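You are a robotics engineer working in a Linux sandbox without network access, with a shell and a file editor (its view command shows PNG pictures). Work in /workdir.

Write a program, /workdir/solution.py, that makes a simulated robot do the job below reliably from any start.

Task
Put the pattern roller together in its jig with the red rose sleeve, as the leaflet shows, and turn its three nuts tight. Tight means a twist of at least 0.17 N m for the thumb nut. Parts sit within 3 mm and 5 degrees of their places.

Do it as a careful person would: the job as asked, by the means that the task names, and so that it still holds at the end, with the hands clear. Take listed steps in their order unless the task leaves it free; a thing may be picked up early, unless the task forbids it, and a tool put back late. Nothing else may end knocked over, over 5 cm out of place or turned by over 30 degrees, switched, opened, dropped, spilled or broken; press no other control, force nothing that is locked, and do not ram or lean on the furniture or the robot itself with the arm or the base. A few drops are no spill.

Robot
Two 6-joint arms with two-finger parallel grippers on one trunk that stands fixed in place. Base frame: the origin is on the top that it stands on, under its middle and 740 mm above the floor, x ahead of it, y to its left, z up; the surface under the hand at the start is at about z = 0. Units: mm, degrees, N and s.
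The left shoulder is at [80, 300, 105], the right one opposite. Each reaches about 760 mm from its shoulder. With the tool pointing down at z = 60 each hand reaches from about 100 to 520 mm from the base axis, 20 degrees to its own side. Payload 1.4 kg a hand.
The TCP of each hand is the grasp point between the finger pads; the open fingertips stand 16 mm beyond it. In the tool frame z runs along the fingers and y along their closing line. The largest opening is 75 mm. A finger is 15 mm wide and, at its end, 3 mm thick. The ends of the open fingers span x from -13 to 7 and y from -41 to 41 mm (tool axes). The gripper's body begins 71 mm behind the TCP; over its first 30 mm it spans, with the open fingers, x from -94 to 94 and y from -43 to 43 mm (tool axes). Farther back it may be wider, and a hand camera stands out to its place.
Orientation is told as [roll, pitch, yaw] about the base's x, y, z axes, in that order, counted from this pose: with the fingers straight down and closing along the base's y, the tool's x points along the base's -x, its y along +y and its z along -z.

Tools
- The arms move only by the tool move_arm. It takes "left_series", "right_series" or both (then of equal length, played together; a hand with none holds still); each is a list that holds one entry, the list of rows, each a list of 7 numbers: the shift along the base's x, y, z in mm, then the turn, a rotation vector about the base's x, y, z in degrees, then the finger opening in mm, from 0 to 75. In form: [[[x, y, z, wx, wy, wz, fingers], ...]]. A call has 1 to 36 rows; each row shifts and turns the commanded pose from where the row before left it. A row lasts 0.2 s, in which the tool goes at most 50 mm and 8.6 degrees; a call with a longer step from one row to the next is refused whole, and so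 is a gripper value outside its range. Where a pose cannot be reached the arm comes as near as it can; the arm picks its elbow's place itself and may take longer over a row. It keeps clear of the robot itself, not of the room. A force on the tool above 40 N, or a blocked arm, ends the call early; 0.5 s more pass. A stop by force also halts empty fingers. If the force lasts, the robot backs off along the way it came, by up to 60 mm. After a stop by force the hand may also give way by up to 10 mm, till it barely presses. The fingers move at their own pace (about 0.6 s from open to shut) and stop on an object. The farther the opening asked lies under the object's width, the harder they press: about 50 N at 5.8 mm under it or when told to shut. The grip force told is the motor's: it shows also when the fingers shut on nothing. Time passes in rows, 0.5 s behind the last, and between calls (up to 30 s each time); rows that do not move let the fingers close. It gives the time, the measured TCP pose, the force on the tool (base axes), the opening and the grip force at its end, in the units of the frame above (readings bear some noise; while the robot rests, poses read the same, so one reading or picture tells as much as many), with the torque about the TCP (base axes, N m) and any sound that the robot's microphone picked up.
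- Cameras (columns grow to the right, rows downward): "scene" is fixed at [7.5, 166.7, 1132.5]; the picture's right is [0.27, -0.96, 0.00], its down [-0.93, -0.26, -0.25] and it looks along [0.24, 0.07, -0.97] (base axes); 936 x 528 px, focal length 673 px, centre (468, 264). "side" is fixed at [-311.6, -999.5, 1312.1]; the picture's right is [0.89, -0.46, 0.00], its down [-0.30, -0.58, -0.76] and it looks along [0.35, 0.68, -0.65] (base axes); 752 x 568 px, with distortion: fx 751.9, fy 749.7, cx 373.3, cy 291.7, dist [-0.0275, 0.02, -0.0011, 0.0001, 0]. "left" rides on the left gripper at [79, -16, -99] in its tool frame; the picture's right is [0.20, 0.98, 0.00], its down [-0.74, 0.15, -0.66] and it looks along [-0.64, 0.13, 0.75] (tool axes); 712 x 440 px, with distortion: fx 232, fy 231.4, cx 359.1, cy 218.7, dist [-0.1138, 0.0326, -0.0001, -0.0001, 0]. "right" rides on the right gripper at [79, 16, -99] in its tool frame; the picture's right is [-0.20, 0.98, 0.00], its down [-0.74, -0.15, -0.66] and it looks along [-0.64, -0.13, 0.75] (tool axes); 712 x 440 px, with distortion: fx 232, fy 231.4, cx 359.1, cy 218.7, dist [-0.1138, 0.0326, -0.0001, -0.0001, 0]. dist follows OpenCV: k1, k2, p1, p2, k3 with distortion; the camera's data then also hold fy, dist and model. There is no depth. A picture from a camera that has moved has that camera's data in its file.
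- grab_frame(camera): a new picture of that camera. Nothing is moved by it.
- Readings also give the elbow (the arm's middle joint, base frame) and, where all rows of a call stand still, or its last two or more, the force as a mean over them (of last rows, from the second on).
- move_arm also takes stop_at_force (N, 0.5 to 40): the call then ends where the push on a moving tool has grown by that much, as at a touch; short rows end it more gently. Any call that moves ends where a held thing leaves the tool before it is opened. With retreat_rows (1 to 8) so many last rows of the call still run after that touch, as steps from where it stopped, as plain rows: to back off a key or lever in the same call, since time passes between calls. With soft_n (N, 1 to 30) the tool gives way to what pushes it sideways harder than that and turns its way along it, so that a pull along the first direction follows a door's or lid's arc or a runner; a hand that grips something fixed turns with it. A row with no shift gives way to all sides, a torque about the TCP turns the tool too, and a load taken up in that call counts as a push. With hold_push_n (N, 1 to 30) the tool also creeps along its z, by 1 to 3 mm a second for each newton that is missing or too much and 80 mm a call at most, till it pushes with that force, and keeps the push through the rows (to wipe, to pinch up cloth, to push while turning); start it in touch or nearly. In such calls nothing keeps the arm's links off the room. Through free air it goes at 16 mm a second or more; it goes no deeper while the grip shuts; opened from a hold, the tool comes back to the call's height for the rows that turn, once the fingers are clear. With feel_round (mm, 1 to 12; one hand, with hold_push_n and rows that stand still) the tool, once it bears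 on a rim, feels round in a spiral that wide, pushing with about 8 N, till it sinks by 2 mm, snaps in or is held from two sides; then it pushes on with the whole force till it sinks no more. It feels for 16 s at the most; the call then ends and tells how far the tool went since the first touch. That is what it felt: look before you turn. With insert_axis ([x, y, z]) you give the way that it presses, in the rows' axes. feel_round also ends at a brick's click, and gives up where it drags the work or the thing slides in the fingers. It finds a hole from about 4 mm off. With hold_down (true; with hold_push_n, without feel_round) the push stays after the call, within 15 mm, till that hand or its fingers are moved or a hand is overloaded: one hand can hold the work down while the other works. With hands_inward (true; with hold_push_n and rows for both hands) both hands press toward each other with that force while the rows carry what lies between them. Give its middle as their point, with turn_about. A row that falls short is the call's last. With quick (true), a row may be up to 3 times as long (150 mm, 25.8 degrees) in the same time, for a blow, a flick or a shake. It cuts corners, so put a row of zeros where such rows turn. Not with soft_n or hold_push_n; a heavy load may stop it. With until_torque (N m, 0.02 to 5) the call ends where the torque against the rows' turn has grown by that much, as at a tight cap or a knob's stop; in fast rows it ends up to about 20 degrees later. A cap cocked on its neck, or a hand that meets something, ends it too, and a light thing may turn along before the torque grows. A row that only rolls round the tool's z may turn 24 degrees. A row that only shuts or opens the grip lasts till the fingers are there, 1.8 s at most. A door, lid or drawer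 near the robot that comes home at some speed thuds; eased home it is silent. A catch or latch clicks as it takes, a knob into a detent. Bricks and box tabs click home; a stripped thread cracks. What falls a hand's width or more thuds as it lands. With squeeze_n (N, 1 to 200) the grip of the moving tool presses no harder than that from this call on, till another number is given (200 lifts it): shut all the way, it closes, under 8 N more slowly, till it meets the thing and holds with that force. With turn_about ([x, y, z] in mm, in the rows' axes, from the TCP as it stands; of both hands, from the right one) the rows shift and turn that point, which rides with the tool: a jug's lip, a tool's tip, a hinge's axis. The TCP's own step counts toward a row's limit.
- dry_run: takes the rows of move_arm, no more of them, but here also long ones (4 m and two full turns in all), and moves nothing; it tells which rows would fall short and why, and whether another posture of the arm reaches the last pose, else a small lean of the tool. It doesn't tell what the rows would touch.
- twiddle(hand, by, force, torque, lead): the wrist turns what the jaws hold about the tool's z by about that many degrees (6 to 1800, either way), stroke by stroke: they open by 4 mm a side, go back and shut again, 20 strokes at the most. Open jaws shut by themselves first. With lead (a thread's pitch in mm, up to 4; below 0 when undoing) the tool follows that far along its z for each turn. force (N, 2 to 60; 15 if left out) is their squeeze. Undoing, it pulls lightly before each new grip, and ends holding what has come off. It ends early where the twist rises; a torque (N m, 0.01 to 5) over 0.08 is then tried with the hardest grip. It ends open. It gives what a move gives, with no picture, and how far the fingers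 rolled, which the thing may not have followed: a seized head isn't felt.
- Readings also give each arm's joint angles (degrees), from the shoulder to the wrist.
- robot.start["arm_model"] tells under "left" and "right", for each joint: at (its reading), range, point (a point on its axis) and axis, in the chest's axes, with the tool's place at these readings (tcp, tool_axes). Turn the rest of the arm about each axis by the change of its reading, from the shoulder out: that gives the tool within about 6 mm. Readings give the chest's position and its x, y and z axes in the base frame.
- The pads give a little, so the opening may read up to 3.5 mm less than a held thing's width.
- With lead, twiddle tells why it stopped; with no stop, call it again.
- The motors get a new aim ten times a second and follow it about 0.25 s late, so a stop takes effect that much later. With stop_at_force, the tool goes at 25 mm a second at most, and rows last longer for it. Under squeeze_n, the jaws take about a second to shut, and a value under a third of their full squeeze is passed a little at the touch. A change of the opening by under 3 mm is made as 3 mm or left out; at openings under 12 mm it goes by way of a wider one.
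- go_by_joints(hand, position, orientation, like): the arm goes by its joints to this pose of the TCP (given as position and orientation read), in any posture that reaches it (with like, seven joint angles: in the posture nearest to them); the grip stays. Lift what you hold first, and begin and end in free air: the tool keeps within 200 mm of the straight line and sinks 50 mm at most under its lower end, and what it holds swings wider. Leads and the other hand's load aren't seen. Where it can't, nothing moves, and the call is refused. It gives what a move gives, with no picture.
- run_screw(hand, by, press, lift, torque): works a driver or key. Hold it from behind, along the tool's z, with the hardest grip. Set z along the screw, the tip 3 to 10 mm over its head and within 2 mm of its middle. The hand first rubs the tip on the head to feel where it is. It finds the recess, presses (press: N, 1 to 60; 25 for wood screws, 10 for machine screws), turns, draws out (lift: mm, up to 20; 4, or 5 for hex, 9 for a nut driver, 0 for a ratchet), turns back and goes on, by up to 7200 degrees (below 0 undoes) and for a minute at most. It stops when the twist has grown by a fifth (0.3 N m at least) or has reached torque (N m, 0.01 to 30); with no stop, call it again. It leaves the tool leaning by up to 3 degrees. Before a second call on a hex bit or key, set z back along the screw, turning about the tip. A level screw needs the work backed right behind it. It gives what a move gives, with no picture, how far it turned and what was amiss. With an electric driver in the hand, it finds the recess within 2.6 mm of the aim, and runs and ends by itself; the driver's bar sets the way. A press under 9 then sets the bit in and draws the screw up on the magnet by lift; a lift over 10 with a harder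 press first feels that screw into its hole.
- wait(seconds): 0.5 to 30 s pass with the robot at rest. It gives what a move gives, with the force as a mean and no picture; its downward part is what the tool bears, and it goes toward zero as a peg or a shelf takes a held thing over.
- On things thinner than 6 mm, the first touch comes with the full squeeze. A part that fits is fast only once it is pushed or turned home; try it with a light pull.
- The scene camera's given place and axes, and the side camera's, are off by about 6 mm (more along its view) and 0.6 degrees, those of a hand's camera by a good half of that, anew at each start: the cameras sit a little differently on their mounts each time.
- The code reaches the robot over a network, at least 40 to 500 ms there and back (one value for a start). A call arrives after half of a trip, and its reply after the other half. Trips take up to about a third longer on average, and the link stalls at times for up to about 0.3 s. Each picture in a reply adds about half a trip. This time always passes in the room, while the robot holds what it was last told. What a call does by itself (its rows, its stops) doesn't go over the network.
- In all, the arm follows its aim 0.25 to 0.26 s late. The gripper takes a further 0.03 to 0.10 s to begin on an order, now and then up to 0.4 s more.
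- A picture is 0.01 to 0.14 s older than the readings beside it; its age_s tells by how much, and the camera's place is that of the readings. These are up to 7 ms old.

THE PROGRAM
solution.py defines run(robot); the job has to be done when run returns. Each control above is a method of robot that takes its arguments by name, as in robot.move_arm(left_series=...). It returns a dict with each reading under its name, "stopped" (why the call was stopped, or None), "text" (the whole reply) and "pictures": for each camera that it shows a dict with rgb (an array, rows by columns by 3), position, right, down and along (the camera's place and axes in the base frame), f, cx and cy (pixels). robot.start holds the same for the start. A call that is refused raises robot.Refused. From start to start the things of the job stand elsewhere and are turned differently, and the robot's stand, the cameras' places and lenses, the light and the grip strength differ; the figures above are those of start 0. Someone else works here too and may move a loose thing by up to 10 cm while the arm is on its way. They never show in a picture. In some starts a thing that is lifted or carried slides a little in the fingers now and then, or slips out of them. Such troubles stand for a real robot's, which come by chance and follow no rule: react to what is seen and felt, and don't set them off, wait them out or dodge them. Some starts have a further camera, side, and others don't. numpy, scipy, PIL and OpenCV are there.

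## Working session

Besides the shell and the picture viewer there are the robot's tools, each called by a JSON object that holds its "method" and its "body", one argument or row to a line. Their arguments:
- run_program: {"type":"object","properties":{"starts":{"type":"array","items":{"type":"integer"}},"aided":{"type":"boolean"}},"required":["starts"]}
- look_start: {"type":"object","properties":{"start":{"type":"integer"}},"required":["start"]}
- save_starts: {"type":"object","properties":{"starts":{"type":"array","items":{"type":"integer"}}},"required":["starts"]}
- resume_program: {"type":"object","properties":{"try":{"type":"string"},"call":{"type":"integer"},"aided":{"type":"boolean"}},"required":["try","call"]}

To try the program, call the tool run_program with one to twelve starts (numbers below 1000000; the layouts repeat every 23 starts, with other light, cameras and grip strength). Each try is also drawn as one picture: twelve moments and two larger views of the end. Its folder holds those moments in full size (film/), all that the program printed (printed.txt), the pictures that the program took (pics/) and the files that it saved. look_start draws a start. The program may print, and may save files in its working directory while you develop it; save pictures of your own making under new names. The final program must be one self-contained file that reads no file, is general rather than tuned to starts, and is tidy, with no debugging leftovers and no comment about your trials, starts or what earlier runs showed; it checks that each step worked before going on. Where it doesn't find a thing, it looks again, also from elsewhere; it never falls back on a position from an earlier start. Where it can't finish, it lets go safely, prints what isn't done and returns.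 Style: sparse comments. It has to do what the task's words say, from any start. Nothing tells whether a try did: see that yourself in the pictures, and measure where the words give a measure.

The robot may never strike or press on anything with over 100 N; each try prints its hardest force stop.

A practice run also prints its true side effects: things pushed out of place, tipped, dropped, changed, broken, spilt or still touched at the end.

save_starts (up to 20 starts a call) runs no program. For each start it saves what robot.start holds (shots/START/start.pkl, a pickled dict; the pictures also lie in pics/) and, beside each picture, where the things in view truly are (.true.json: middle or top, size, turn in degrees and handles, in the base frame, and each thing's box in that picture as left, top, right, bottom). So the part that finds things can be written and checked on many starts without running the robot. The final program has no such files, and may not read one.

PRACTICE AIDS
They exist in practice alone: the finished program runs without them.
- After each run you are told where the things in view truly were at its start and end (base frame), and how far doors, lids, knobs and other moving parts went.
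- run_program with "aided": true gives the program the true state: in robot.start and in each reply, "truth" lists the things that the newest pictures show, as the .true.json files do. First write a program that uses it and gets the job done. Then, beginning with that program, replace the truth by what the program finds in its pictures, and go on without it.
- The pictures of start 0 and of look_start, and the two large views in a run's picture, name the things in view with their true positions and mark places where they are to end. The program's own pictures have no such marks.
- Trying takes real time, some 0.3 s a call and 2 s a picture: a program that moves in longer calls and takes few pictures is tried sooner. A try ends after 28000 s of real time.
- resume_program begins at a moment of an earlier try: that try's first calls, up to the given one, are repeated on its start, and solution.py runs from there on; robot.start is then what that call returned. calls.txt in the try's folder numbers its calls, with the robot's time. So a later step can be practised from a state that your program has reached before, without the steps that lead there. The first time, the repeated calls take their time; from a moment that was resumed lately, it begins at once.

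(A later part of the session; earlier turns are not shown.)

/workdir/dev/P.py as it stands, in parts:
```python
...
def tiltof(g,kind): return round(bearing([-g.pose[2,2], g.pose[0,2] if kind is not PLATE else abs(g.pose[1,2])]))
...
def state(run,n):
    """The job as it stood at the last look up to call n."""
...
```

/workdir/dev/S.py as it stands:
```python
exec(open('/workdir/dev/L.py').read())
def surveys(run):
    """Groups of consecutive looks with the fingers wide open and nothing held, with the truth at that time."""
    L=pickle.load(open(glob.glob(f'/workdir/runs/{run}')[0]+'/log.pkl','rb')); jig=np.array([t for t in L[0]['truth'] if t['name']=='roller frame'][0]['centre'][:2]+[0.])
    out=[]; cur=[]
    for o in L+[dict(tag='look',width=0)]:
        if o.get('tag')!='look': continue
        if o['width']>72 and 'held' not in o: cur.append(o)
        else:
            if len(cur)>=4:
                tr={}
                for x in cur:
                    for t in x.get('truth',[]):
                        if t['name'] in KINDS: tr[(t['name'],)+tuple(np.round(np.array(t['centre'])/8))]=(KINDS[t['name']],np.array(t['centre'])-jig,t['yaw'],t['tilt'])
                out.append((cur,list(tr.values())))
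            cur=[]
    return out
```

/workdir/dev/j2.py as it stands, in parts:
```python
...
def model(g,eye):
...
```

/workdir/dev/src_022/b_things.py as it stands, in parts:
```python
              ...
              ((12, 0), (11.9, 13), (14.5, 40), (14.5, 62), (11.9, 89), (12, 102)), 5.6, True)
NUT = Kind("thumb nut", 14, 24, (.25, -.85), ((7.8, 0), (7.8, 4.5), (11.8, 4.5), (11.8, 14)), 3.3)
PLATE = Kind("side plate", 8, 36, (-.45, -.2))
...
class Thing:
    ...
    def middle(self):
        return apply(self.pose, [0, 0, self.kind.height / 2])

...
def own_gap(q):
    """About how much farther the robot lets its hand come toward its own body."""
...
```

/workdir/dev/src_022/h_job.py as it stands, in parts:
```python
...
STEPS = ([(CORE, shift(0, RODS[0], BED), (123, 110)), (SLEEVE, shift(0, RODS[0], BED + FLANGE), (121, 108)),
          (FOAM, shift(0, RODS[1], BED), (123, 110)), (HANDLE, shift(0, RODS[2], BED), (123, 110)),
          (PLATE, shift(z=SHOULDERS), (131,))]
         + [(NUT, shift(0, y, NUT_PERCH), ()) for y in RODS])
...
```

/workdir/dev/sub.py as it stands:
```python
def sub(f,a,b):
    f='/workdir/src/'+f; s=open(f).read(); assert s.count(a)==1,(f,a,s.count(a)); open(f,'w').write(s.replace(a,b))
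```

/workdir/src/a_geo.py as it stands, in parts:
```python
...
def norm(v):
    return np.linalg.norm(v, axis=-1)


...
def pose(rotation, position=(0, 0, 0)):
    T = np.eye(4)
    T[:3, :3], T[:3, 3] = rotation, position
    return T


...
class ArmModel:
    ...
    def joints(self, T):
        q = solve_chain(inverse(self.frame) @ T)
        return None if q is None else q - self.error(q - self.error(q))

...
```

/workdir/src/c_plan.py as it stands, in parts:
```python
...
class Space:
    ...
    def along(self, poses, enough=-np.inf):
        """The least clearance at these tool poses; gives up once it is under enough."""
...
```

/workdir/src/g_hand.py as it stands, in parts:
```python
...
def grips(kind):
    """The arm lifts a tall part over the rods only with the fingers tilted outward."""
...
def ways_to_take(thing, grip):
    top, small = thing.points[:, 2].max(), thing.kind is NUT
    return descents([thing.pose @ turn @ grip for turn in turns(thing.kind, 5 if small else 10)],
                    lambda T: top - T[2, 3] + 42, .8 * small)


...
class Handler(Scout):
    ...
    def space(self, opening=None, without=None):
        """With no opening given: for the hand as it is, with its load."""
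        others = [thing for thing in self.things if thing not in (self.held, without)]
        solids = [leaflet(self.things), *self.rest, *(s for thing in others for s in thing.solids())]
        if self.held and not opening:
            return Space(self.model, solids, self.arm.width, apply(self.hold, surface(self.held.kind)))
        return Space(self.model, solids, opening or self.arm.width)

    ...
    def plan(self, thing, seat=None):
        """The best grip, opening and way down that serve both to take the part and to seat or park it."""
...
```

```bash
cd /workdir; cat src/h_job.py; cat dev/proxy.py dev/w0.py dev/P.py dev/sub.py
```

```text
# ---------------------------------------------------------------- the assembly

# In the leaflet's order: each part, its seat, and the heights at which its bore has taken rod or core.
STEPS = ([(CORE, shift(0, RODS[0], BED), (123, 110)), (SLEEVE, shift(0, RODS[0], BED + FLANGE), (121, 108)),
          (FOAM, shift(0, RODS[1], BED), (123, 110)), (HANDLE, shift(0, RODS[2], BED), (123, 110)),
          (PLATE, shift(z=SHOULDERS), (131,))]
         + [(NUT, shift(0, y, NUT_PERCH), ()) for y in RODS])


class Job(Handler):

    def __init__(self, robot):
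        super().__init__(robot)
        self.heading, self.setbacks = 0., 0
        self.undone = [f"{kind.name} on the frame" for kind, _, _ in STEPS] + ["thumb nut tight"] * len(RODS)

    def sight(self, view, seat):
        """Where the view shows a seat to be; the frame has play, and the arm's model its errors."""
        spot = np.r_[seat[:2, 3], TIPS]
        if any(thing.mounted and thing.kind is PLATE for thing in self.things):
            outline, spread = top_outline, [2, 2, 1.5, .5, .5, 1]
            hidden = view.cover([thing.points for thing in self.things if thing.middle[2] > PLATE_TOP])
        else:
            outline, spread = jig_outline, [1.5, 1.5, .8, .25, .25, .5]
            hidden = view.cover([thing.points for thing in self.things])
        found = fit([view], outline, lambda x: shift(*spot) @ nudge(x) @ shift(*-spot), spread,
                    (7, 5, 3, 2, 2), [hidden])
        say('  frame', found.count, round(found.share, 2), step(shift(*spot), found.pose @ shift(*spot)))  #D
        if found.share < .5:
            return seat
        return shift(*apply(found.pose, spot) - spot) @ seat @ spin(bearing(found.pose[:, 0]))

    def aim(self, seat, height):
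        """The tool's pose that holds the part upright over its seat, with its foot at this height."""
        foot = shift(seat[0, 3], seat[1, 3], height)
        turn = bearing(seat[:, 0]) if self.held.kind is PLATE else self.heading - bearing(inverse(self.hold)[:, 1])
        return foot @ spin(turn) @ inverse(self.hold)

    def line_up(self, seat):
        """Brings the part just over the rod's tip; tells where the seat is seen."""
        kind = self.held.kind
        path = self.best(self.space(kind.width + 7), ways_to_seat(kind, inverse(self.hold), seat, 5), 6)[1]
        if path is None:
            raise Trouble(f"the {kind.name} can't be seated as it is held")
        self.heading = bearing(path[0][:, 1])
        say(' present', self.model.joints(path[-1]), round(self.space(kind.width + 7).along(path), 1), '#', self.arm.robot.n)  #D
        over = self.aim(seat, TIPS + 20)
        self.go(self.model.within_reach(over, (over @ self.hold)[:3, 3]) @ over)
        for _ in range(4):
            seen = self.sight(self.weigh_up(), seat)
            self.way_out = self.aim(seen, TIPS + 4)
            miss = step(self.arm.pose, self.way_out)
            self.arm.settle(self.way_out)
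            if norm(miss[:3]) < 1.5 and norm(miss[3:]) < 1:
                break
        return seen

    def thread(self, seat, heights):
        """Lowers the part over its rod, feeling for the bore where it catches."""
        arm, held = self.arm, self.held
        for height in (*heights, seat[2, 3] - .5):
            for attempt in range(4):
                if attempt > 1:
                    arm.play([np.zeros(6)] * 3, hold_push_n=8, feel_round=1 + attempt, insert_axis=[0, 0, -1])
                    status('  feel', arm)  #D
                elif held.pose[2, 3] > height:
                    arm.probe(self.aim(seat, height), 3, 7)
                self.weigh_up()
                if held.pose[2, 3] < height + 3.5:
                    break
            else:
                raise Trouble(f"the {held.kind.name} doesn't go down")
            if held.pose[2, 3] < SHOULDERS - 4:
                seat = shift(*held.pose[:2, 3], seat[2, 3])

    def perch(self, seat):
        """Lowers the nut onto its stud, trying round about till it drops over the tip."""
        offsets = [(0, 0)] + [(r * cos(a), r * sin(a)) for r in (1.4, 2.6) for a in range(0, 360, 60)]
        for x, y in offsets:
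            self.arm.settle(self.aim(shift(x, y) @ seat, TIPS + 2.5))
            self.arm.probe(self.aim(shift(x, y) @ seat, seat[2, 3] - 2), 2, 5)
            say('  perch', (self.arm.pose @ self.hold)[:3, 3])  #D
            if (self.arm.pose @ self.hold)[2, 3] < seat[2, 3] + 3.5:
                self.weigh_up()
                if self.held.pose[2, 3] < seat[2, 3] + 3.5:
                    return
        raise Trouble("the thumb nut doesn't find its stud")

    def free_nuts(self):
        """Moves those nuts aside that the finished roller would hem in."""
        seat = STEPS[-1][1]
        for nut in [thing for thing in self.things if thing.kind is NUT]:
            later = self.plan_among([Thing(kind, T) for kind, T, _ in STEPS if kind is not NUT], nut, seat)[0]
            now, choice = self.plan(nut) if later > 18 else (later, None)
            if now < later - 6:
                self.move_aside(nut, choice)

    def mount(self, part, heights):
        """The part tells which kind is to go where."""
        if part in self.things:
            return
        if not self.held:
            if part.kind is not NUT and self.setbacks < 3:
                self.free_nuts()
            self.fetch(part.kind, part.pose)
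        seen, held = self.line_up(part.pose), self.held
        if part.kind is NUT:
            self.perch(seen)
        else:
            self.thread(seen, heights)
        self.let_go()
        view, held.pose = self.arm.look(), part.pose
        found = refit(held, view, view.mask(held, self.things), 3)
        say(' placed', found.count, found.total, round(found.share, 2), step(part.pose, found.pose), self.true(held), '#', self.arm.robot.n, 't', self.arm.reply['time'])  #D
        if found.share < .45 or norm(step(part.pose, found.pose)[:3]) > 5:
            raise Trouble(f"the {part.kind.name} is not seen in its place")
        self.things[self.things.index(held)] = part

    def tighten(self, nut):
        arm, model = self.arm, self.model
        seat = shift(*nut.pose[:2, 3], PLATE_TOP)
        arm.fingers(44)
        over = tool_pose(apply(seat, [0, 0, 55]), bearing(seat[:3, 3] - model.shoulder), 0)
        self.go(model.within_reach(over, over[:3, 3]) @ over)
        winder = Winder(arm, self.space(44, nut), self.sight(arm.look(), seat))
        self.way_out = arm.pose
        winder.run_down()
        self.back_out()
        view, nut.pose = arm.look(), seat
        outline, hidden, seen = outline_of(NUT), view.mask(nut, self.things), self.sight(view, seat)
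        T = likeliest(view, outline, [raised(seen, z) for z in np.arange(0, 8, .5)], hidden)
        say(' tight', T[2, 3] - seen[2, 3], self.true(nut), '#', arm.robot.n, 't', arm.reply['time'])  #D
        if T[2, 3] > seen[2, 3] + 2.5:
            raise Trouble("the thumb nut binds above the plate")

    def retire(self):
        """Takes the empty hand up and away."""
        nearest = self.lookouts[norm((self.lookouts - self.arm.q) * SWAY).argmin()]
        self.arm.travel(self.space(), nearest)

    def recover(self, part):
        """Gets clear of what went wrong, and finds out how things stand."""
        if self.held and self.gripping(self.held.kind):
            self.back_out()
            self.weigh_up()
            if self.setbacks % 2 and self.held.kind is part.kind and lean(self.held.pose) < 45:
                return
            self.park()
        else:
            self.arm.fingers(min(max(self.arm.width + 8, self.arm.opening), 75))
            self.held = None
            self.back_out()
        self.retire()
        self.arm.fingers(75)
        self.survey(hoped=None if part in self.things else part)

    def persist(self, action, part, *details):
        self.tried = []
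        for self.setbacks in range(8):
            try:
                if self.setbacks:
                    self.recover(part)
                action(part, *details)
                return
            except Trouble as trouble:
                last = trouble
                say('TROUBLE', trouble, '#', self.arm.robot.n, 't', self.arm.reply['time'], self.true(part))  #D
        raise last

    def assemble(self):
        self.orient()
        self.survey(self.calibrate())
        for kind, seat, heights in STEPS:
            part = Thing(kind, seat, True)
            self.persist(self.mount, part, heights)
            self.undone.pop(0)
            self.mark()  #D
        for nut in [thing for thing in self.things if thing.kind is NUT]:
            self.persist(self.tighten, nut)
            self.undone.pop(0)
            self.mark()  #D

    def finish(self):
        """Puts down what the hand still holds, and takes the hand away."""
        if self.held and self.gripping(self.held.kind):
            self.back_out()
            self.park()
        self.held = None
        self.arm.fingers(min(max(self.arm.width + 8, self.arm.opening), 75))
        self.back_out()
        if len(self.lookouts):
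            self.retire()


def run(robot):
    job = Job(robot)
    for stage in (job.assemble, job.finish):
        try:
            stage()
        except Trouble as trouble:
            print(f"Stopped: {trouble}.")
    print("Not done: " + ", ".join(job.undone) + "." if job.undone else "The roller is together and its nuts are tight.")
import pickle, time, os
np.set_printoptions(precision=1, suppress=True, linewidth=200)
LOG = []
T0 = time.time()
def say(*a):
    with open('out.txt', 'a') as f: print(*a, file=f)
class Proxy:
    def __init__(s, robot):
        s.r = robot; s.start = robot.start; s.Refused = robot.Refused; s.n = 0; s.truth = robot.start.get('truth'); s.tag = ''
        LOG.append(dict(robot.start, call='start', n=0))
    def __getattr__(s, name):
        def call(**kw):
            o = getattr(s.r, name)(**kw); s.n += 1
            LOG.append(dict(o, call=name, kw=kw, n=s.n, tag=s.tag, real=time.time() - T0))
            if 'truth' in o: s.truth = o['truth']
            return o
        return call
def save(**state):
    pickle.dump(LOG, open('log.pkl', 'wb')); pickle.dump(state, open('state.pkl', 'wb'))
def extra(o): return [l for l in o['text'].split('\n') if not l.startswith(('left joints', 'left_', 'right_', 'chest', 'time'))]
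def status(tag, arm):
    o = arm.reply
    say(tag, '#', arm.robot.n, 't', o['time'], 'real', round(time.time() - T0), 'p', arm.pose[:3, 3], 'F', o['left_wrist_force'], 'M', o['left_moment'], 'w', o['left_grip_width'], o['left_finger_force'], (o['stopped'] or '')[:75])

import signal, threading, faulthandler
class Overtime(BaseException): pass
def watchdog(seconds):
    def ring(*a): raise Overtime()
    try:
        signal.signal(signal.SIGALRM, ring); signal.alarm(seconds)
    except Exception as e: say('no alarm', e)
    t = threading.Timer(seconds + 40, lambda: os._exit(3)); t.daemon = True; t.start()
KINDS = {k.name: k for k in (CORE, SLEEVE, SPARE, FOAM, HANDLE, NUT, PLATE)}
_look = Arm.look
def look(a):
    v = _look(a); LOG[-1].update(camera=v.camera, tool=a.pose, width=a.width, tag='look', q=a.q)
    if JOB and JOB[0].held: LOG[-1].update(held=JOB[0].held.kind.name, hold=JOB[0].hold)
    if JOB: LOG[-1].update(things=[(t.kind.name, t.pose.copy(), t.mounted) for t in JOB[0].things])
    return v
Arm.look = look
JOB = []; JIG = [np.zeros(3)]
def true(s, thing=None):
    name = thing.kind.name if thing else NUT.name; at = thing.middle if thing else s.centre
    r = [(np.array(t['centre']) - JIG[0], t['yaw'], t['tilt']) for t in s.arm.robot.truth or [] if t['name'] == name]
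    return 'T{} {:.0f} {:.0f}'.format(*min(r, key=lambda t: norm(t[0] - at))) if r else ''
Handler.true = Winder.true = true
def mark(s):
    n = s.arm.robot.n
    pickle.dump(dict(frame=s.model.given_frame, x=s.model.x, things=[(t.kind.name, t.pose, t.mounted) for t in s.things], opening=s.arm.opening,
                     offset=s.arm.camera_offset, undone=s.undone, jig=JIG[0], lookouts=s.lookouts, lens=s.lens.__dict__), open(f'mark{n}.pkl', 'wb'))
    say('MARK', n, len(s.undone), 't', s.arm.reply['time'], 'real', round(time.time() - T0), 'cpu', round(time.process_time()))
Job.mark = mark
_init = Job.__init__
def init(s, robot): _init(s, robot); JOB.append(s)
Job.__init__ = init
_run = run
def run(robot):
    watchdog(LIMIT); robot = Proxy(robot)
    for t in robot.start.get('truth') or []:
        if t['name'] == 'roller frame': JIG[0] = np.array(t['centre'][:2] + [0.])
    try: _run(robot)
    except BaseException:
        import traceback; say(traceback.format_exc()[-900:])
    say('END', JOB[0].undone, JOB[0].arm.reply['time'], round(time.time() - T0))
    pickle.dump([o if o.get('tag') == 'look' else {k: v for k, v in o.items() if k != 'pictures'} for o in LOG], open('log.pkl', 'wb')); pickle.dump({}, open('state.pkl', 'wb'))
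LIMIT = 2300
exec(open('/workdir/dev/lay.py').read().split("if __name__")[0])
for _f in sorted(glob.glob('/workdir/src/[g-h]_*.py')): exec(compile(open(_f).read(), _f, 'exec'))
import time
from fake import Fake
say=lambda *a:0
def job(n):
    jig,things=layout(n); j=Job(Fake(n)); j.model.given_frame=shift(*-jig); j.model.set(j.model.x); j.things=things
    p=[t for t in things if t.kind is PLATE][0]; j.rest=[solid(p.pose @ shift(y=y), (30, 6), -REST_HEIGHT, 0) for y in (45, -45)]
    return j
def tiltof(g,kind): return round(bearing([-g.pose[2,2], g.pose[0,2] if kind is not PLATE else abs(g.pose[1,2])]))
def chainplan(j,kind,seat,things):
    out=[]
    for _ in range(3):
        (c,ch),t=min(((j.plan(t,seat),t) for t in things),key=lambda p:p[0][0])
        if ch is None: out.append('!!!'); break
        g,w,path=ch; r=j.space(w).along(path); out.append(f"t{tiltof(g,kind)}h{g.pose[2,3]:.0f}"+('n' if w-kind.width<16 else '')+f":{r:.0f}")
        if g.park is None:
            c,p=j.best(j.space(kind.width+7,t),ways_to_seat(kind,g.pose,seat,10),6); out[-1]+=f"/{j.space(kind.width+7,t).along(p):.0f}"; break
        c,p=j.best(j.space(kind.width+7,t),j.ways_to_park(t,g.pose,g.park),10); t.pose=p[0]@inverse(g.pose); things=[t]; out[-1]+=f"P{t.middle[:2].round().astype(int)}"
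    return t,' '.join(out)
def from_log(run):
    L=pickle.load(open(f'/workdir/runs/{run}/log.pkl','rb')); o=[o for o in L if o.get('things')][-1]
    jig=np.array([t for t in L[0]['truth'] if t['name']=='roller frame'][0]['centre'][:2]+[0.])
    j=Job(Fake(0)); j.model.given_frame=shift(*-jig); j.model.set(j.model.x); j.things=[Thing(KINDS[n],P,m) for n,P,m in o['things']]
    j.arm.reaches=lambda T: (lambda q: q is None or own_gap(q)>1)(j.model.joints(T))
    return j
def wire(j,out):
    def take(t,g,w,path):
        out.append(f"{t.kind.name.split()[1][:2]}:t{tiltof(g,t.kind)}h{g.pose[2,3]:.0f}"+('n' if w-t.kind.width<16 else '')+f":{j.space(w).along(path):.0f}"); t.pose=path[0]@inverse(g.pose); j.held=t; j.hold=inverse(g.pose)
    def park(tip=0,seat=None):
        g=j.find_spot(tip,seat); l=lean(g@j.hold); r=j.space(j.held.kind.width+7).along([g])
        j.held.pose=settled(j.held.kind,g@j.hold,tip); j.held.parked=True; out.append(f"P{l:.0f}{j.held.middle[:2].round().astype(int)}:{r:.0f}"); j.held=None
    j.take,j.park=take,park
    j.arm.reaches=lambda T: (lambda q: q is None or own_gap(q)>1)(j.model.joints(shift(*3 * unit((j.model.shoulder - T[:3, 3]) * [1, 1, 0])) @ T))
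def state(run,n):
    """The job as it stood at the last look up to call n."""
    d=f'/workdir/runs/{run}'; L=pickle.load(open(d+'/log.pkl','rb')); o=[o for o in L if o.get('things') and o['n']<=n][-1]
    m=pickle.load(open(sorted(glob.glob(d+'/mark*.pkl'))[0],'rb'))
    j=Job(Fake(0)); j.model.given_frame=m['frame']; j.model.set(m['x']); j.things=[Thing(KINDS[k],P,mo) for k,P,mo in o['things']]; j.lookouts=m['lookouts']
    last=[x for x in L if 'left_position' in x and x['n']<=n][-1]; j.arm.reply=last; j.arm.reading=read_pose(last); j.arm.opening=last['left_grip_width']
    first=[o for o in L if o.get('things')][0]; p=[P for k,P,_ in first['things'] if k=='side plate'][0]; j.rest=[solid(p @ shift(y=y), (30, 6), -REST_HEIGHT, 0) for y in (45, -45)]
    if 'held' in o and last['left_grip_width']>5 and last['left_finger_force']>3:
        j.hold=o['hold']; j.held=min((t for t in j.things if t.kind.name==o['held']),key=lambda t:norm(t.middle-o['tool'][:3,3]))
    j.arm.reaches=lambda T: (lambda q: q is None or own_gap(q)>1)(j.model.joints(shift(*3 * unit((j.model.shoulder - T[:3, 3]) * [1, 1, 0])) @ T))
    return j
def sub(f,a,b):
    f='/workdir/src/'+f; s=open(f).read(); assert s.count(a)==1,(f,a,s.count(a)); open(f,'w').write(s.replace(a,b))
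```

```bash
cd /workdir/dev; cp -r ../src src_023; cat n4.py; echo ------; cat s5.py; echo -----; cat h3.py; echo ----; grep -vE "^\s+(hue|rated|spots|cal|holes)" ../runs/023_start117/out.txt | cut -c1-220 | tail -50
```

```text
exec(open('/workdir/dev/L.py').read())
say=lambda *a:None
N=pickle.load(open('/workdir/dev/nuts.pkl','rb'))
def relief(view, T):
    angles, radii = np.arange(0., 360, 10), np.arange(5.5, 9.6, .5)
    pixels = view.project(apply(T, np.stack([np.outer(cos(angles), radii), np.outer(sin(angles), radii), np.full((36, 9), 14.)], -1)))
    light = np.log(sample(view.image, pixels)[..., :2].mean(-1) + 20)
    return np.median(np.abs(light[:, 4:] + light[:, :-4] - 2 * light[:, 2:-2]).max(1))
R=[]
for i,x in enumerate(N):
    if 5<x['tilt']<170 or x['held']: continue
    v=view(x['o']); c=x['c']+[1.5,-1,0]
    if c[2]>12: continue
    f=refit(Thing(NUT,shift(c[0],c[1],c[2]-7)),v,v.hidden); m=Thing(NUT,f.pose).middle
    g=refit(Thing(NUT,shift(m[0],m[1])@resting(NUT,180)),v,v.hidden,4.5)
    ob=np.degrees(np.arccos(unit(v.camera[:3,3]-c)[2]))
    R.append((x['tilt']>90,i,round(ob),norm(v.camera[:3,3]-c),f.share,g.share,f.share-g.share,relief(v,f.pose),relief(v,g.pose@pose(DOWN,14*UP)),f.total))
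R=np.array(R,float); print(R[R[:,0]==1][:,1:]); U=R[R[:,0]==0]; print(len(U)); print(U[np.argsort(U[:,6])][:12,1:]); print(U[np.argsort(-U[:,7])][:6,1:])
------
exec(open('/workdir/dev/S.py').read())
say=lambda *a:None
import time
runs=sorted(glob.glob('/workdir/runs/02[12]_*'))[int(sys.argv[1])::2]
for r in runs:
    run=r.split('/')[-1]
    try: SS=surveys(run)
    except Exception as e: print(run,'skip',e); continue
    for G,truth in SS[:3]:
        G=[o for o in G if [p.tobytes() for _,p,_ in o['things']]==[p.tobytes() for _,p,_ in G[0]['things']]][:22]
        t=time.time(); S=Survey([view(o) for o in G],[Thing(KINDS[k],P,m) for k,P,m in G[0]['things']],[]); kinds=list(KIT)
        for th in S.things: kinds.remove(th.kind)
        miss=S.find(kinds); bad=[]
        for th in S.things:
            d=[norm(th.middle-c) for k,c,_,_ in truth if k is th.kind]
            if not d or min(d)>8: bad.append((th.kind.name,th.middle.round().tolist(),round(lean(th.pose)),'noT' if not d else round(min(d))))
        print(run,G[0]['n'],len(G),'miss',[k.name for k in miss],'bad',bad,round(time.time()-t),flush=True)
-----
exec(open('/workdir/dev/h2.py').read().split("name=sys.argv")[0])
name=sys.argv[1]; K0=KINDS[name]; C=[]
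for x in H:
    if x['o']['held']!=name: continue
    if x['k']==1: C.append([])
    if C and x['k']==len(C[-1])+1 and x['k']<=5:
        o=x['o']; x['v']=view(o); x['things']=[Thing(KINDS[k],P,m) for k,P,m in o['things']]
        x['held']=min((t for t in x['things'] if t.kind is K0),key=lambda t:norm(t.middle-apply(o['tool']@o['hold'],[0,0,K0.height/2]))); x['held'].pose=o['tool']@o['hold']
        x['hid']=x['v'].mask(x['held'],x['things']); x['s']=None
        if x['k']>3 and x['c'][2]-K0.height/2>141 and (x['tilt']<12 or x['tilt']>168 and K0.reversible):
            rod=min(RODS,key=lambda y:abs(y-x['c'][1])); fr=x['frame'] if x['frame'] is not None else np.zeros(3)
            x['s']=sight(x['v'],x['things'],[0,rod if name!='side plate' else 0])-[fr[0],fr[1],0]
        C[-1].append(x)
C=[c for c in C if any(x['s'] is not None for x in c)]
for arg in sys.argv[2:]:
    dr,sr=map(float,arg.split(','))
    K=dataclasses.replace(K0,profile=tuple((r+dr,z) for r,z in K0.profile)) if K0.profile else K0
    if name=='thumb nut': NUT=K
    E=[]
    for c in C:
        hold=c[0]['o']['hold']
        for x in c:
            v=x['v']; tool=x['o']['tool']; T0=tool@hold; outline=outline_of(K); hid=x['hid']
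            slips = sorted(product(range(-10, 11, 2), [0], range(-10, 21, 2), [0], range(-20, 21, 4), [0.]), key=norm)
            slipped = likeliest(v, outline, [tool @ nudge(np.array(s)) @ hold for s in slips], hid)
            ray=unit(apply(hold,[0,0,K.height/2])-MOUNT[:3,3]); F=np.eye(6); F[:3,:3]-=(1-sr/2)*np.outer(ray,ray)
            fits=[fit([v],outline,lambda p:tool@nudge(G@p)@inverse(tool)@T,[2,1.5,2,1,2,1],(6,4,3,2,2),[hid]) for T,G in ((T0,F),(slipped,np.eye(6)))]
            pick=fits[1].share > max(fits[0].share + .1, .55); f=fits[pick]
            if f.share>.45 and f.count>12: hold=inverse(tool)@f.pose
            if x['s'] is not None:
                R=rot('z',bearing(tool[:,1])-90)
                E.append(np.r_[(apply(tool@hold,[0,0,K.height/2])-x['c']-x['s'])@R,f.share,int(x['run']),x['n']])
    E=np.array(E); print(name,arg,len(E),'mean',E[:,:4].mean(0),'sd',E[:,:4].std(0),'xy pct',np.percentile(norm(E[:,:2]),[50,90,100]))
----
  frame 106 0.72 [ 0.1  0.1  0.2 -0.1  0.   0.2]
  hold 33 [89. 89.] [-0.6  0.1  0.5 -0.1 -0.2 -0. ] mid [  0.2  15.7 150.2] 0.3 w 22.1 T[  1.  15. 154.] 54 3
  frame 101 0.8 [-0.5 -1.  -0.2 -0.   0.  -0.1]
    stop # 375 t 576.5 real 645 p [  1.1  13.3 158.6] F [0.4, -1.1, -1.4] M [-0.01, -0.01, -0.03] w 22.1 53.2 stopped in row 6 (left hand): the force on the tool changed by as much as w
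    stop # 376 t 577.8 real 646 p [  1.   13.7 158.6] F [-1.0, -1.6, -2.0] M [-0.02, -0.01, 0.02] w 22.1 52.7 stopped in row 2 (left hand): the force on the tool changed by as much as w
  perch [ -0.2  15.2 135.9]
    stop # 381 t 583.3 real 652 p [  1.   13.1 158.9] F [-1.5, -0.9, -0.4] M [0.0, -0.01, 0.0] w 22.1 52.7 stopped in row 5 (left hand): the force on the tool changed by as much as w
    stop # 382 t 584.7 real 653 p [  0.7  13.3 158.9] F [1.8, -0.5, 1.1] M [0.04, 0.01, 0.0] w 22.1 52.8 stopped in row 3 (left hand): the force on the tool changed by as much as w
  perch [ -0.5  14.8 136.2]
    stop # 387 t 590.3 real 659 p [ -0.   14.5 159.1] F [-1.1, -1.9, -1.6] M [0.0, 0.03, 0.0] w 22.1 53.5 stopped in row 5 (left hand): the force on the tool changed by as much as w
    stop # 388 t 591.6 real 661 p [  0.2  14.3 158.8] F [-0.1, -0.5, 0.7] M [0.03, 0.0, -0.01] w 22.1 52.8 stopped in row 3 (left hand): the force on the tool changed by as much as w
  perch [ -1.1  15.7 136. ]
    stop # 393 t 597.2 real 667 p [ -0.6  14.7 158.7] F [-1.4, -0.2, -0.3] M [-0.01, 0.01, -0.03] w 22.1 52.6 stopped in row 6 (left hand): the force on the tool changed by as much as w
    stop # 394 t 598.5 real 668 p [ -0.6  14.6 158.6] F [-0.2, -1.7, -1.3] M [-0.07, 0.02, 0.01] w 22.1 53.1 stopped in row 3 (left hand): the force on the tool changed by as much as w
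  perch [ -1.8  16.  135.8]
    stop # 399 t 604.3 real 675 p [ -1.1  13.1 158.7] F [-0.7, 0.9, 1.0] M [0.03, -0.02, 0.0] w 22.1 53.6 stopped in row 6 (left hand): the force on the tool changed by as much as w
    stop # 400 t 605.6 real 677 p [ -1.2  12.7 158.9] F [-1.3, -0.8, 0.1] M [-0.02, -0.04, -0.05] w 22.1 53.2 stopped in row 3 (left hand): the force on the tool changed by as much as w
  perch [ -2.4  14.2 136.2]
    stop # 405 t 611.3 real 683 p [  0.6  12.6 158.9] F [-1.8, -0.6, -0.2] M [-0.02, 0.01, -0.01] w 22.1 52.9 stopped in row 6 (left hand): the force on the tool changed by as much as w
    stop # 406 t 612.4 real 685 p [  0.5  12.6 159.1] F [-1.8, -1.5, -1.0] M [-0.03, 0.01, 0.03] w 22.1 53.2 stopped in row 2 (left hand): the force on the tool changed by as much as w
  perch [ -0.7  14.1 136.4]
    stop # 411 t 618.1 real 690 p [  0.2  12.2 158.8] F [-1.1, -0.7, -1.4] M [0.0, 0.02, 0.02] w 22.1 52.3 stopped in row 6 (left hand): the force on the tool changed by as much as w
    stop # 412 t 619.4 real 692 p [  0.1  12.7 158.8] F [0.0, -0.6, 0.8] M [0.03, 0.02, -0.01] w 22.1 53.0 stopped in row 3 (left hand): the force on the tool changed by as much as w
  perch [ -1.1  14.2 136.1]
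    stop # 417 t 625.0 real 698 p [  2.7  13.5 158.9] F [-0.3, 0.4, 0.0] M [-0.02, 0.01, 0.02] w 22.1 53.1 stopped in row 5 (left hand): the force on the tool changed by as much as w
    stop # 418 t 626.1 real 700 p [  2.6  13.4 158.9] F [-1.3, -1.3, -2.2] M [0.0, 0.01, -0.02] w 22.1 53.1 stopped in row 2 (left hand): the force on the tool changed by as much as w
  perch [  1.4  14.9 136.2]
    stop # 423 t 631.8 real 706 p [  1.6  15.3 159.3] F [0.1, 0.0, -0.4] M [-0.05, 0.0, -0.04] w 22.1 53.0 stopped in row 5 (left hand): the force on the tool changed by as much as w
    stop # 424 t 633.0 real 707 p [  1.6  15.2 158.9] F [-0.2, -0.2, -0.6] M [0.04, -0.03, 0.04] w 22.1 52.9 stopped in row 2 (left hand): the force on the tool changed by as much as w
  perch [  0.4  16.7 136.2]
  perch [ -1.8  18.8 131.5]
  hold 35 [92. 78.] [-0.   0.1  0.2 -0.   0.1 -0. ] mid [ -1.8  18.3 138. ] 0.1 w 22.1 T[ -1.  16. 142.] 54 3
 placed 64 85 0.75 [-0.5 -0.1 -0.4  0.   0.   0. ] T[ -1.  16. 140.] 55 0 # 431 t 640.2
MARK 431 4 t 640.2 real 716 cpu 78
TROUBLE no way to grip the thumb nut # 431 t 640.2 T[ -1.  16. 140.] 55 0
survey 8 sl[ 0. 67. 68.]/0 ro[ 0. 16. 67.]/0 co[ 0. 67. 67.]/0 ha[  0. -67.  68.]/0 pl[  0.   0. 123.]/0 nu[  0.  67. 140.]/0 nu[  0.  16. 140.]/0 sl[ 70. 270.  47.]/0 nu[-215.  -32.    7.]/0
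TROUBLE no way to grip the thumb nut # 450 t 675.7 T[ -1.  16. 140.] 55 0
survey 8 sl[ 0. 67. 68.]/0 ro[ 0. 16. 67.]/0 co[ 0. 67. 67.]/0 ha[  0. -67.  68.]/0 pl[  0.   0. 123.]/0 nu[  0.  67. 140.]/0 nu[  0.  16. 140.]/0 sl[ 70. 270.  46.]/0 nu[-216.  -31.    7.]/0
TROUBLE no way to grip the thumb nut # 471 t 710.7 T[ -1.  16. 140.] 55 0
survey 8 sl[ 0. 67. 68.]/0 ro[ 0. 16. 67.]/0 co[ 0. 67. 67.]/0 ha[  0. -67.  68.]/0 pl[  0.   0. 123.]/0 nu[  0.  67. 140.]/0 nu[  0.  16. 140.]/0 sl[ 72. 268.  46.]/0 nu[-215.  -31.    7.]/0
TROUBLE no way to grip the thumb nut # 490 t 744.0 T[ -1.  16. 140.] 55 0
survey 8 sl[ 0. 67. 68.]/0 ro[ 0. 16. 67.]/0 co[ 0. 67. 67.]/0 ha[  0. -67.  68.]/0 pl[  0.   0. 123.]/0 nu[  0.  67. 140.]/0 nu[  0.  16. 140.]/0 sl[ 72. 269.  46.]/0 nu[-215.  -32.    7.]/0
TROUBLE no way to grip the thumb nut # 510 t 778.2 T[ -1.  16. 140.] 55 0
survey 8 sl[ 0. 67. 68.]/0 ro[ 0. 16. 67.]/0 co[ 0. 67. 67.]/0 ha[  0. -67.  68.]/0 pl[  0.   0. 123.]/0 nu[  0.  67. 140.]/0 nu[  0.  16. 140.]/0 sl[ 70. 270.  45.]/0 nu[-215.  -32.    7.]/0
TROUBLE no way to grip the thumb nut # 529 t 812.6 T[ -1.  16. 140.] 55 0
survey 8 sl[ 0. 67. 68.]/0 ro[ 0. 16. 67.]/0 co[ 0. 67. 67.]/0 ha[  0. -67.  68.]/0 pl[  0.   0. 123.]/0 nu[  0.  67. 140.]/0 nu[  0.  16. 140.]/0 sl[ 71. 271.  45.]/0 nu[-216.  -31.    7.]/0
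TROUBLE no way to grip the thumb nut # 548 t 847.1 T[ -1.  16. 140.] 55 0
survey 8 sl[ 0. 67. 68.]/0 ro[ 0. 16. 67.]/0 co[ 0. 67. 67.]/0 ha[  0. -67.  68.]/0 pl[  0.   0. 123.]/0 nu[  0.  67. 140.]/0 nu[  0.  16. 140.]/0 sl[ 71. 271.  45.]/0 nu[-215.  -31.    7.]/0
TROUBLE no way to grip the thumb nut # 567 t 880.4 T[ -1.  16. 140.] 55 0
END ['thumb nut on the frame', 'thumb nut tight', 'thumb nut tight', 'thumb nut tight'] 886.9 959
```

```bash
cd /workdir/dev; cat > e4.py <<'EOF'
from sub import sub
sub('b_things.py','((7.8, 0), (7.8, 4.5), (11.8, 4.5), (11.8, 14))','((7.3, 0), (7.3, 4.5), (11.3, 4.5), (11.3, 14))')
EOF
(timeout 100 python3 n4.py > /tmp/n4a.txt 2>&1) ; python3 e4.py; (timeout 100 python3 n4.py > /tmp/n4b.txt 2>&1) &
cat > q5.py <<'EOF'
exec(open('/workdir/dev/P.py').read())
for n in (60,440):
    j=state('023_start117',n); print('shoulder',j.model.shoulder)
    nut=min((t for t in j.things if t.kind is NUT),key=lambda t:norm(t.middle-[-215,-32,7]))
    print([(t.kind.name,t.middle.round().tolist()) for t in j.things])
    sp=j.space(32); putting=j.space(31,nut)
    for g in grips(NUT):
        W=ways_to_take(nut,g.pose)
        if not W: continue
        R=[(sp.along(p),sp.along(p[:1]),i) for i,p in enumerate(W)]
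        b=max(R); b0=max(R,key=lambda r:r[1])
        if b0[1]>-3:
            p=W[b0[2]]
            print(tiltof(g,NUT),g.pose[:3,3].round(1),g.park,'path',round(b[0],1),'first',round(b0[1],1),[round(sp.along([T]),1) for T in p],[round(own_gap(j.model.joints(T)),1) if j.model.joints(T) is not None else None for T in p], j.model.joints(p[0]).round())
    print(j.plan(nut,STEPS[-1][1])[0])
EOF
timeout 200 python3 q5.py; wait; cat /tmp/n4a.txt /tmp/n4b.txt
```

```text
[[  4.    45.   164.75   0.7    0.8   -0.1    0.18   0.21  96.  ]
 [  5.    65.   148.69   0.41   0.87  -0.47   0.22   0.1  106.  ]
 [ 23.    29.   170.3    0.87   0.84   0.03   0.25   0.23  85.  ]
 [ 38.    28.   170.73   0.8    0.84  -0.04   0.31   0.26  85.  ]
 [ 42.    29.   172.26   0.78   0.8   -0.02   0.23   0.14  85.  ]
 [ 77.    26.   157.69   0.78   0.81  -0.03   0.35   0.42  85.  ]
 [ 91.    27.   160.25   0.76   0.68   0.09   0.29   0.16  85.  ]
 [ 98.    29.   167.64   0.87   0.77   0.1    0.22   0.22  85.  ]
 [105.    26.   168.96   0.73   0.73  -0.     0.33   0.36  85.  ]
 [109.    37.   191.15   0.68   0.92  -0.25   0.18   0.09  37.  ]
 [110.    28.   170.74   0.86   0.76   0.1    0.22   0.21  85.  ]
 [116.    27.   171.46   0.85   0.83   0.02   0.32   0.3   85.  ]]
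28
[[137.    29.   174.54   0.73   0.53   0.2    0.04   0.13  85.  ]
 [ 56.    32.   168.54   0.98   0.65   0.32   0.08   0.14  85.  ]
 [102.    28.   172.11   0.85   0.52   0.33   0.05   0.07  85.  ]
 [  1.    29.   170.93   0.94   0.61   0.33   0.03   0.04  85.  ]
 [ 35.    28.   171.03   0.95   0.61   0.34   0.02   0.11  86.  ]
 [ 70.    32.   168.29   0.89   0.54   0.35   0.07   0.07  85.  ]
 [ 95.    29.   167.25   0.95   0.6    0.35   0.04   0.06  85.  ]
 [140.    30.   175.55   0.91   0.54   0.36   0.04   0.06  85.  ]
 [143.    29.   174.7    0.86   0.5    0.36   0.03   0.09  85.  ]
 [ 88.    30.   163.84   0.88   0.51   0.37   0.03   0.15  85.  ]
 [126.    30.   173.74   0.98   0.6    0.38   0.06   0.08  86.  ]
 [ 66.    46.   168.97   0.95   0.57   0.38   0.05   0.2   98.  ]]
[[ 56.    32.   168.54   0.98   0.65   0.32   0.08   0.14  85.  ]
 [ 70.    32.   168.29   0.89   0.54   0.35   0.07   0.07  85.  ]
 [ 74.    28.   161.06   0.89   0.5    0.4    0.07   0.07  85.  ]
 [133.    30.   175.52   0.92   0.48   0.43   0.06   0.06  86.  ]
 [126.    30.   173.74   0.98   0.6    0.38   0.06   0.08  86.  ]
 [123.    30.   173.67   0.95   0.41   0.54   0.05   0.1   86.  ]]
[[  4.    45.   164.75   0.59   0.71  -0.12   0.17   0.19  96.  ]
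 [  5.    65.   148.69   0.5    0.78  -0.28   0.14   0.12 107.  ]
 [ 23.    29.   170.3    0.74   0.65   0.1    0.23   0.22  86.  ]
 [ 38.    28.   170.73   0.78   0.67   0.11   0.32   0.24  85.  ]
 [ 42.    29.   172.26   0.76   0.71   0.06   0.22   0.17  85.  ]
 [ 77.    26.   157.69   0.75   0.69   0.06   0.36   0.32  85.  ]
 [ 91.    27.   160.25   0.65   0.5    0.15   0.31   0.18  85.  ]
 [ 98.    29.   167.64   0.82   0.62   0.2    0.22   0.19  85.  ]
 [105.    26.   168.96   0.71   0.61   0.09   0.38   0.37  85.  ]
 [109.    37.   191.15   0.79   0.91  -0.11   0.16   0.1   39.  ]
 [110.    28.   170.74   0.75   0.57   0.19   0.21   0.21  85.  ]
 [116.    27.   171.46   0.67   0.63   0.04   0.31   0.32  85.  ]]
28
[[  0.    16.   155.72   0.61   0.4    0.2    0.01   0.02  84.  ]
 [137.    29.   174.54   0.76   0.54   0.23   0.04   0.12  85.  ]
 [ 56.    32.   168.54   0.79   0.54   0.24   0.07   0.14  85.  ]
 [ 35.    28.   171.03   0.77   0.5    0.27   0.02   0.18  86.  ]
 [133.    30.   175.52   0.74   0.48   0.27   0.07   0.07  86.  ]
 [102.    28.   172.11   0.73   0.45   0.29   0.04   0.05  86.  ]
 [ 74.    28.   161.06   0.72   0.4    0.32   0.07   0.07  85.  ]
 [ 49.    33.   170.32   0.78   0.45   0.33   0.03   0.06  85.  ]
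 [ 45.    28.   172.27   0.78   0.44   0.34   0.04   0.09  85.  ]
 [140.    30.   175.55   0.85   0.5    0.35   0.04   0.05  85.  ]
 [ 70.    32.   168.29   0.82   0.46   0.36   0.06   0.06  85.  ]
 [ 63.    33.   170.06   0.81   0.45   0.37   0.05   0.12  85.  ]]
[[133.    30.   175.52   0.74   0.48   0.27   0.07   0.07  86.  ]
 [ 74.    28.   161.06   0.72   0.4    0.32   0.07   0.07  85.  ]
 [ 56.    32.   168.54   0.79   0.54   0.24   0.07   0.14  85.  ]
 [ 70.    32.   168.29   0.82   0.46   0.36   0.06   0.06  85.  ]
 [126.    30.   173.74   0.93   0.41   0.52   0.06   0.09  86.  ]
 [ 66.    46.   168.97   0.8    0.42   0.38   0.05   0.21  98.  ]]Traceback (most recent call last):
  File "/workdir/dev/q5.py", line 3, in <module>
    j=state('023_start117',n); print('shoulder',j.model.shoulder)
  File "<string>", line 37, in state
IndexError: list index out of range
```

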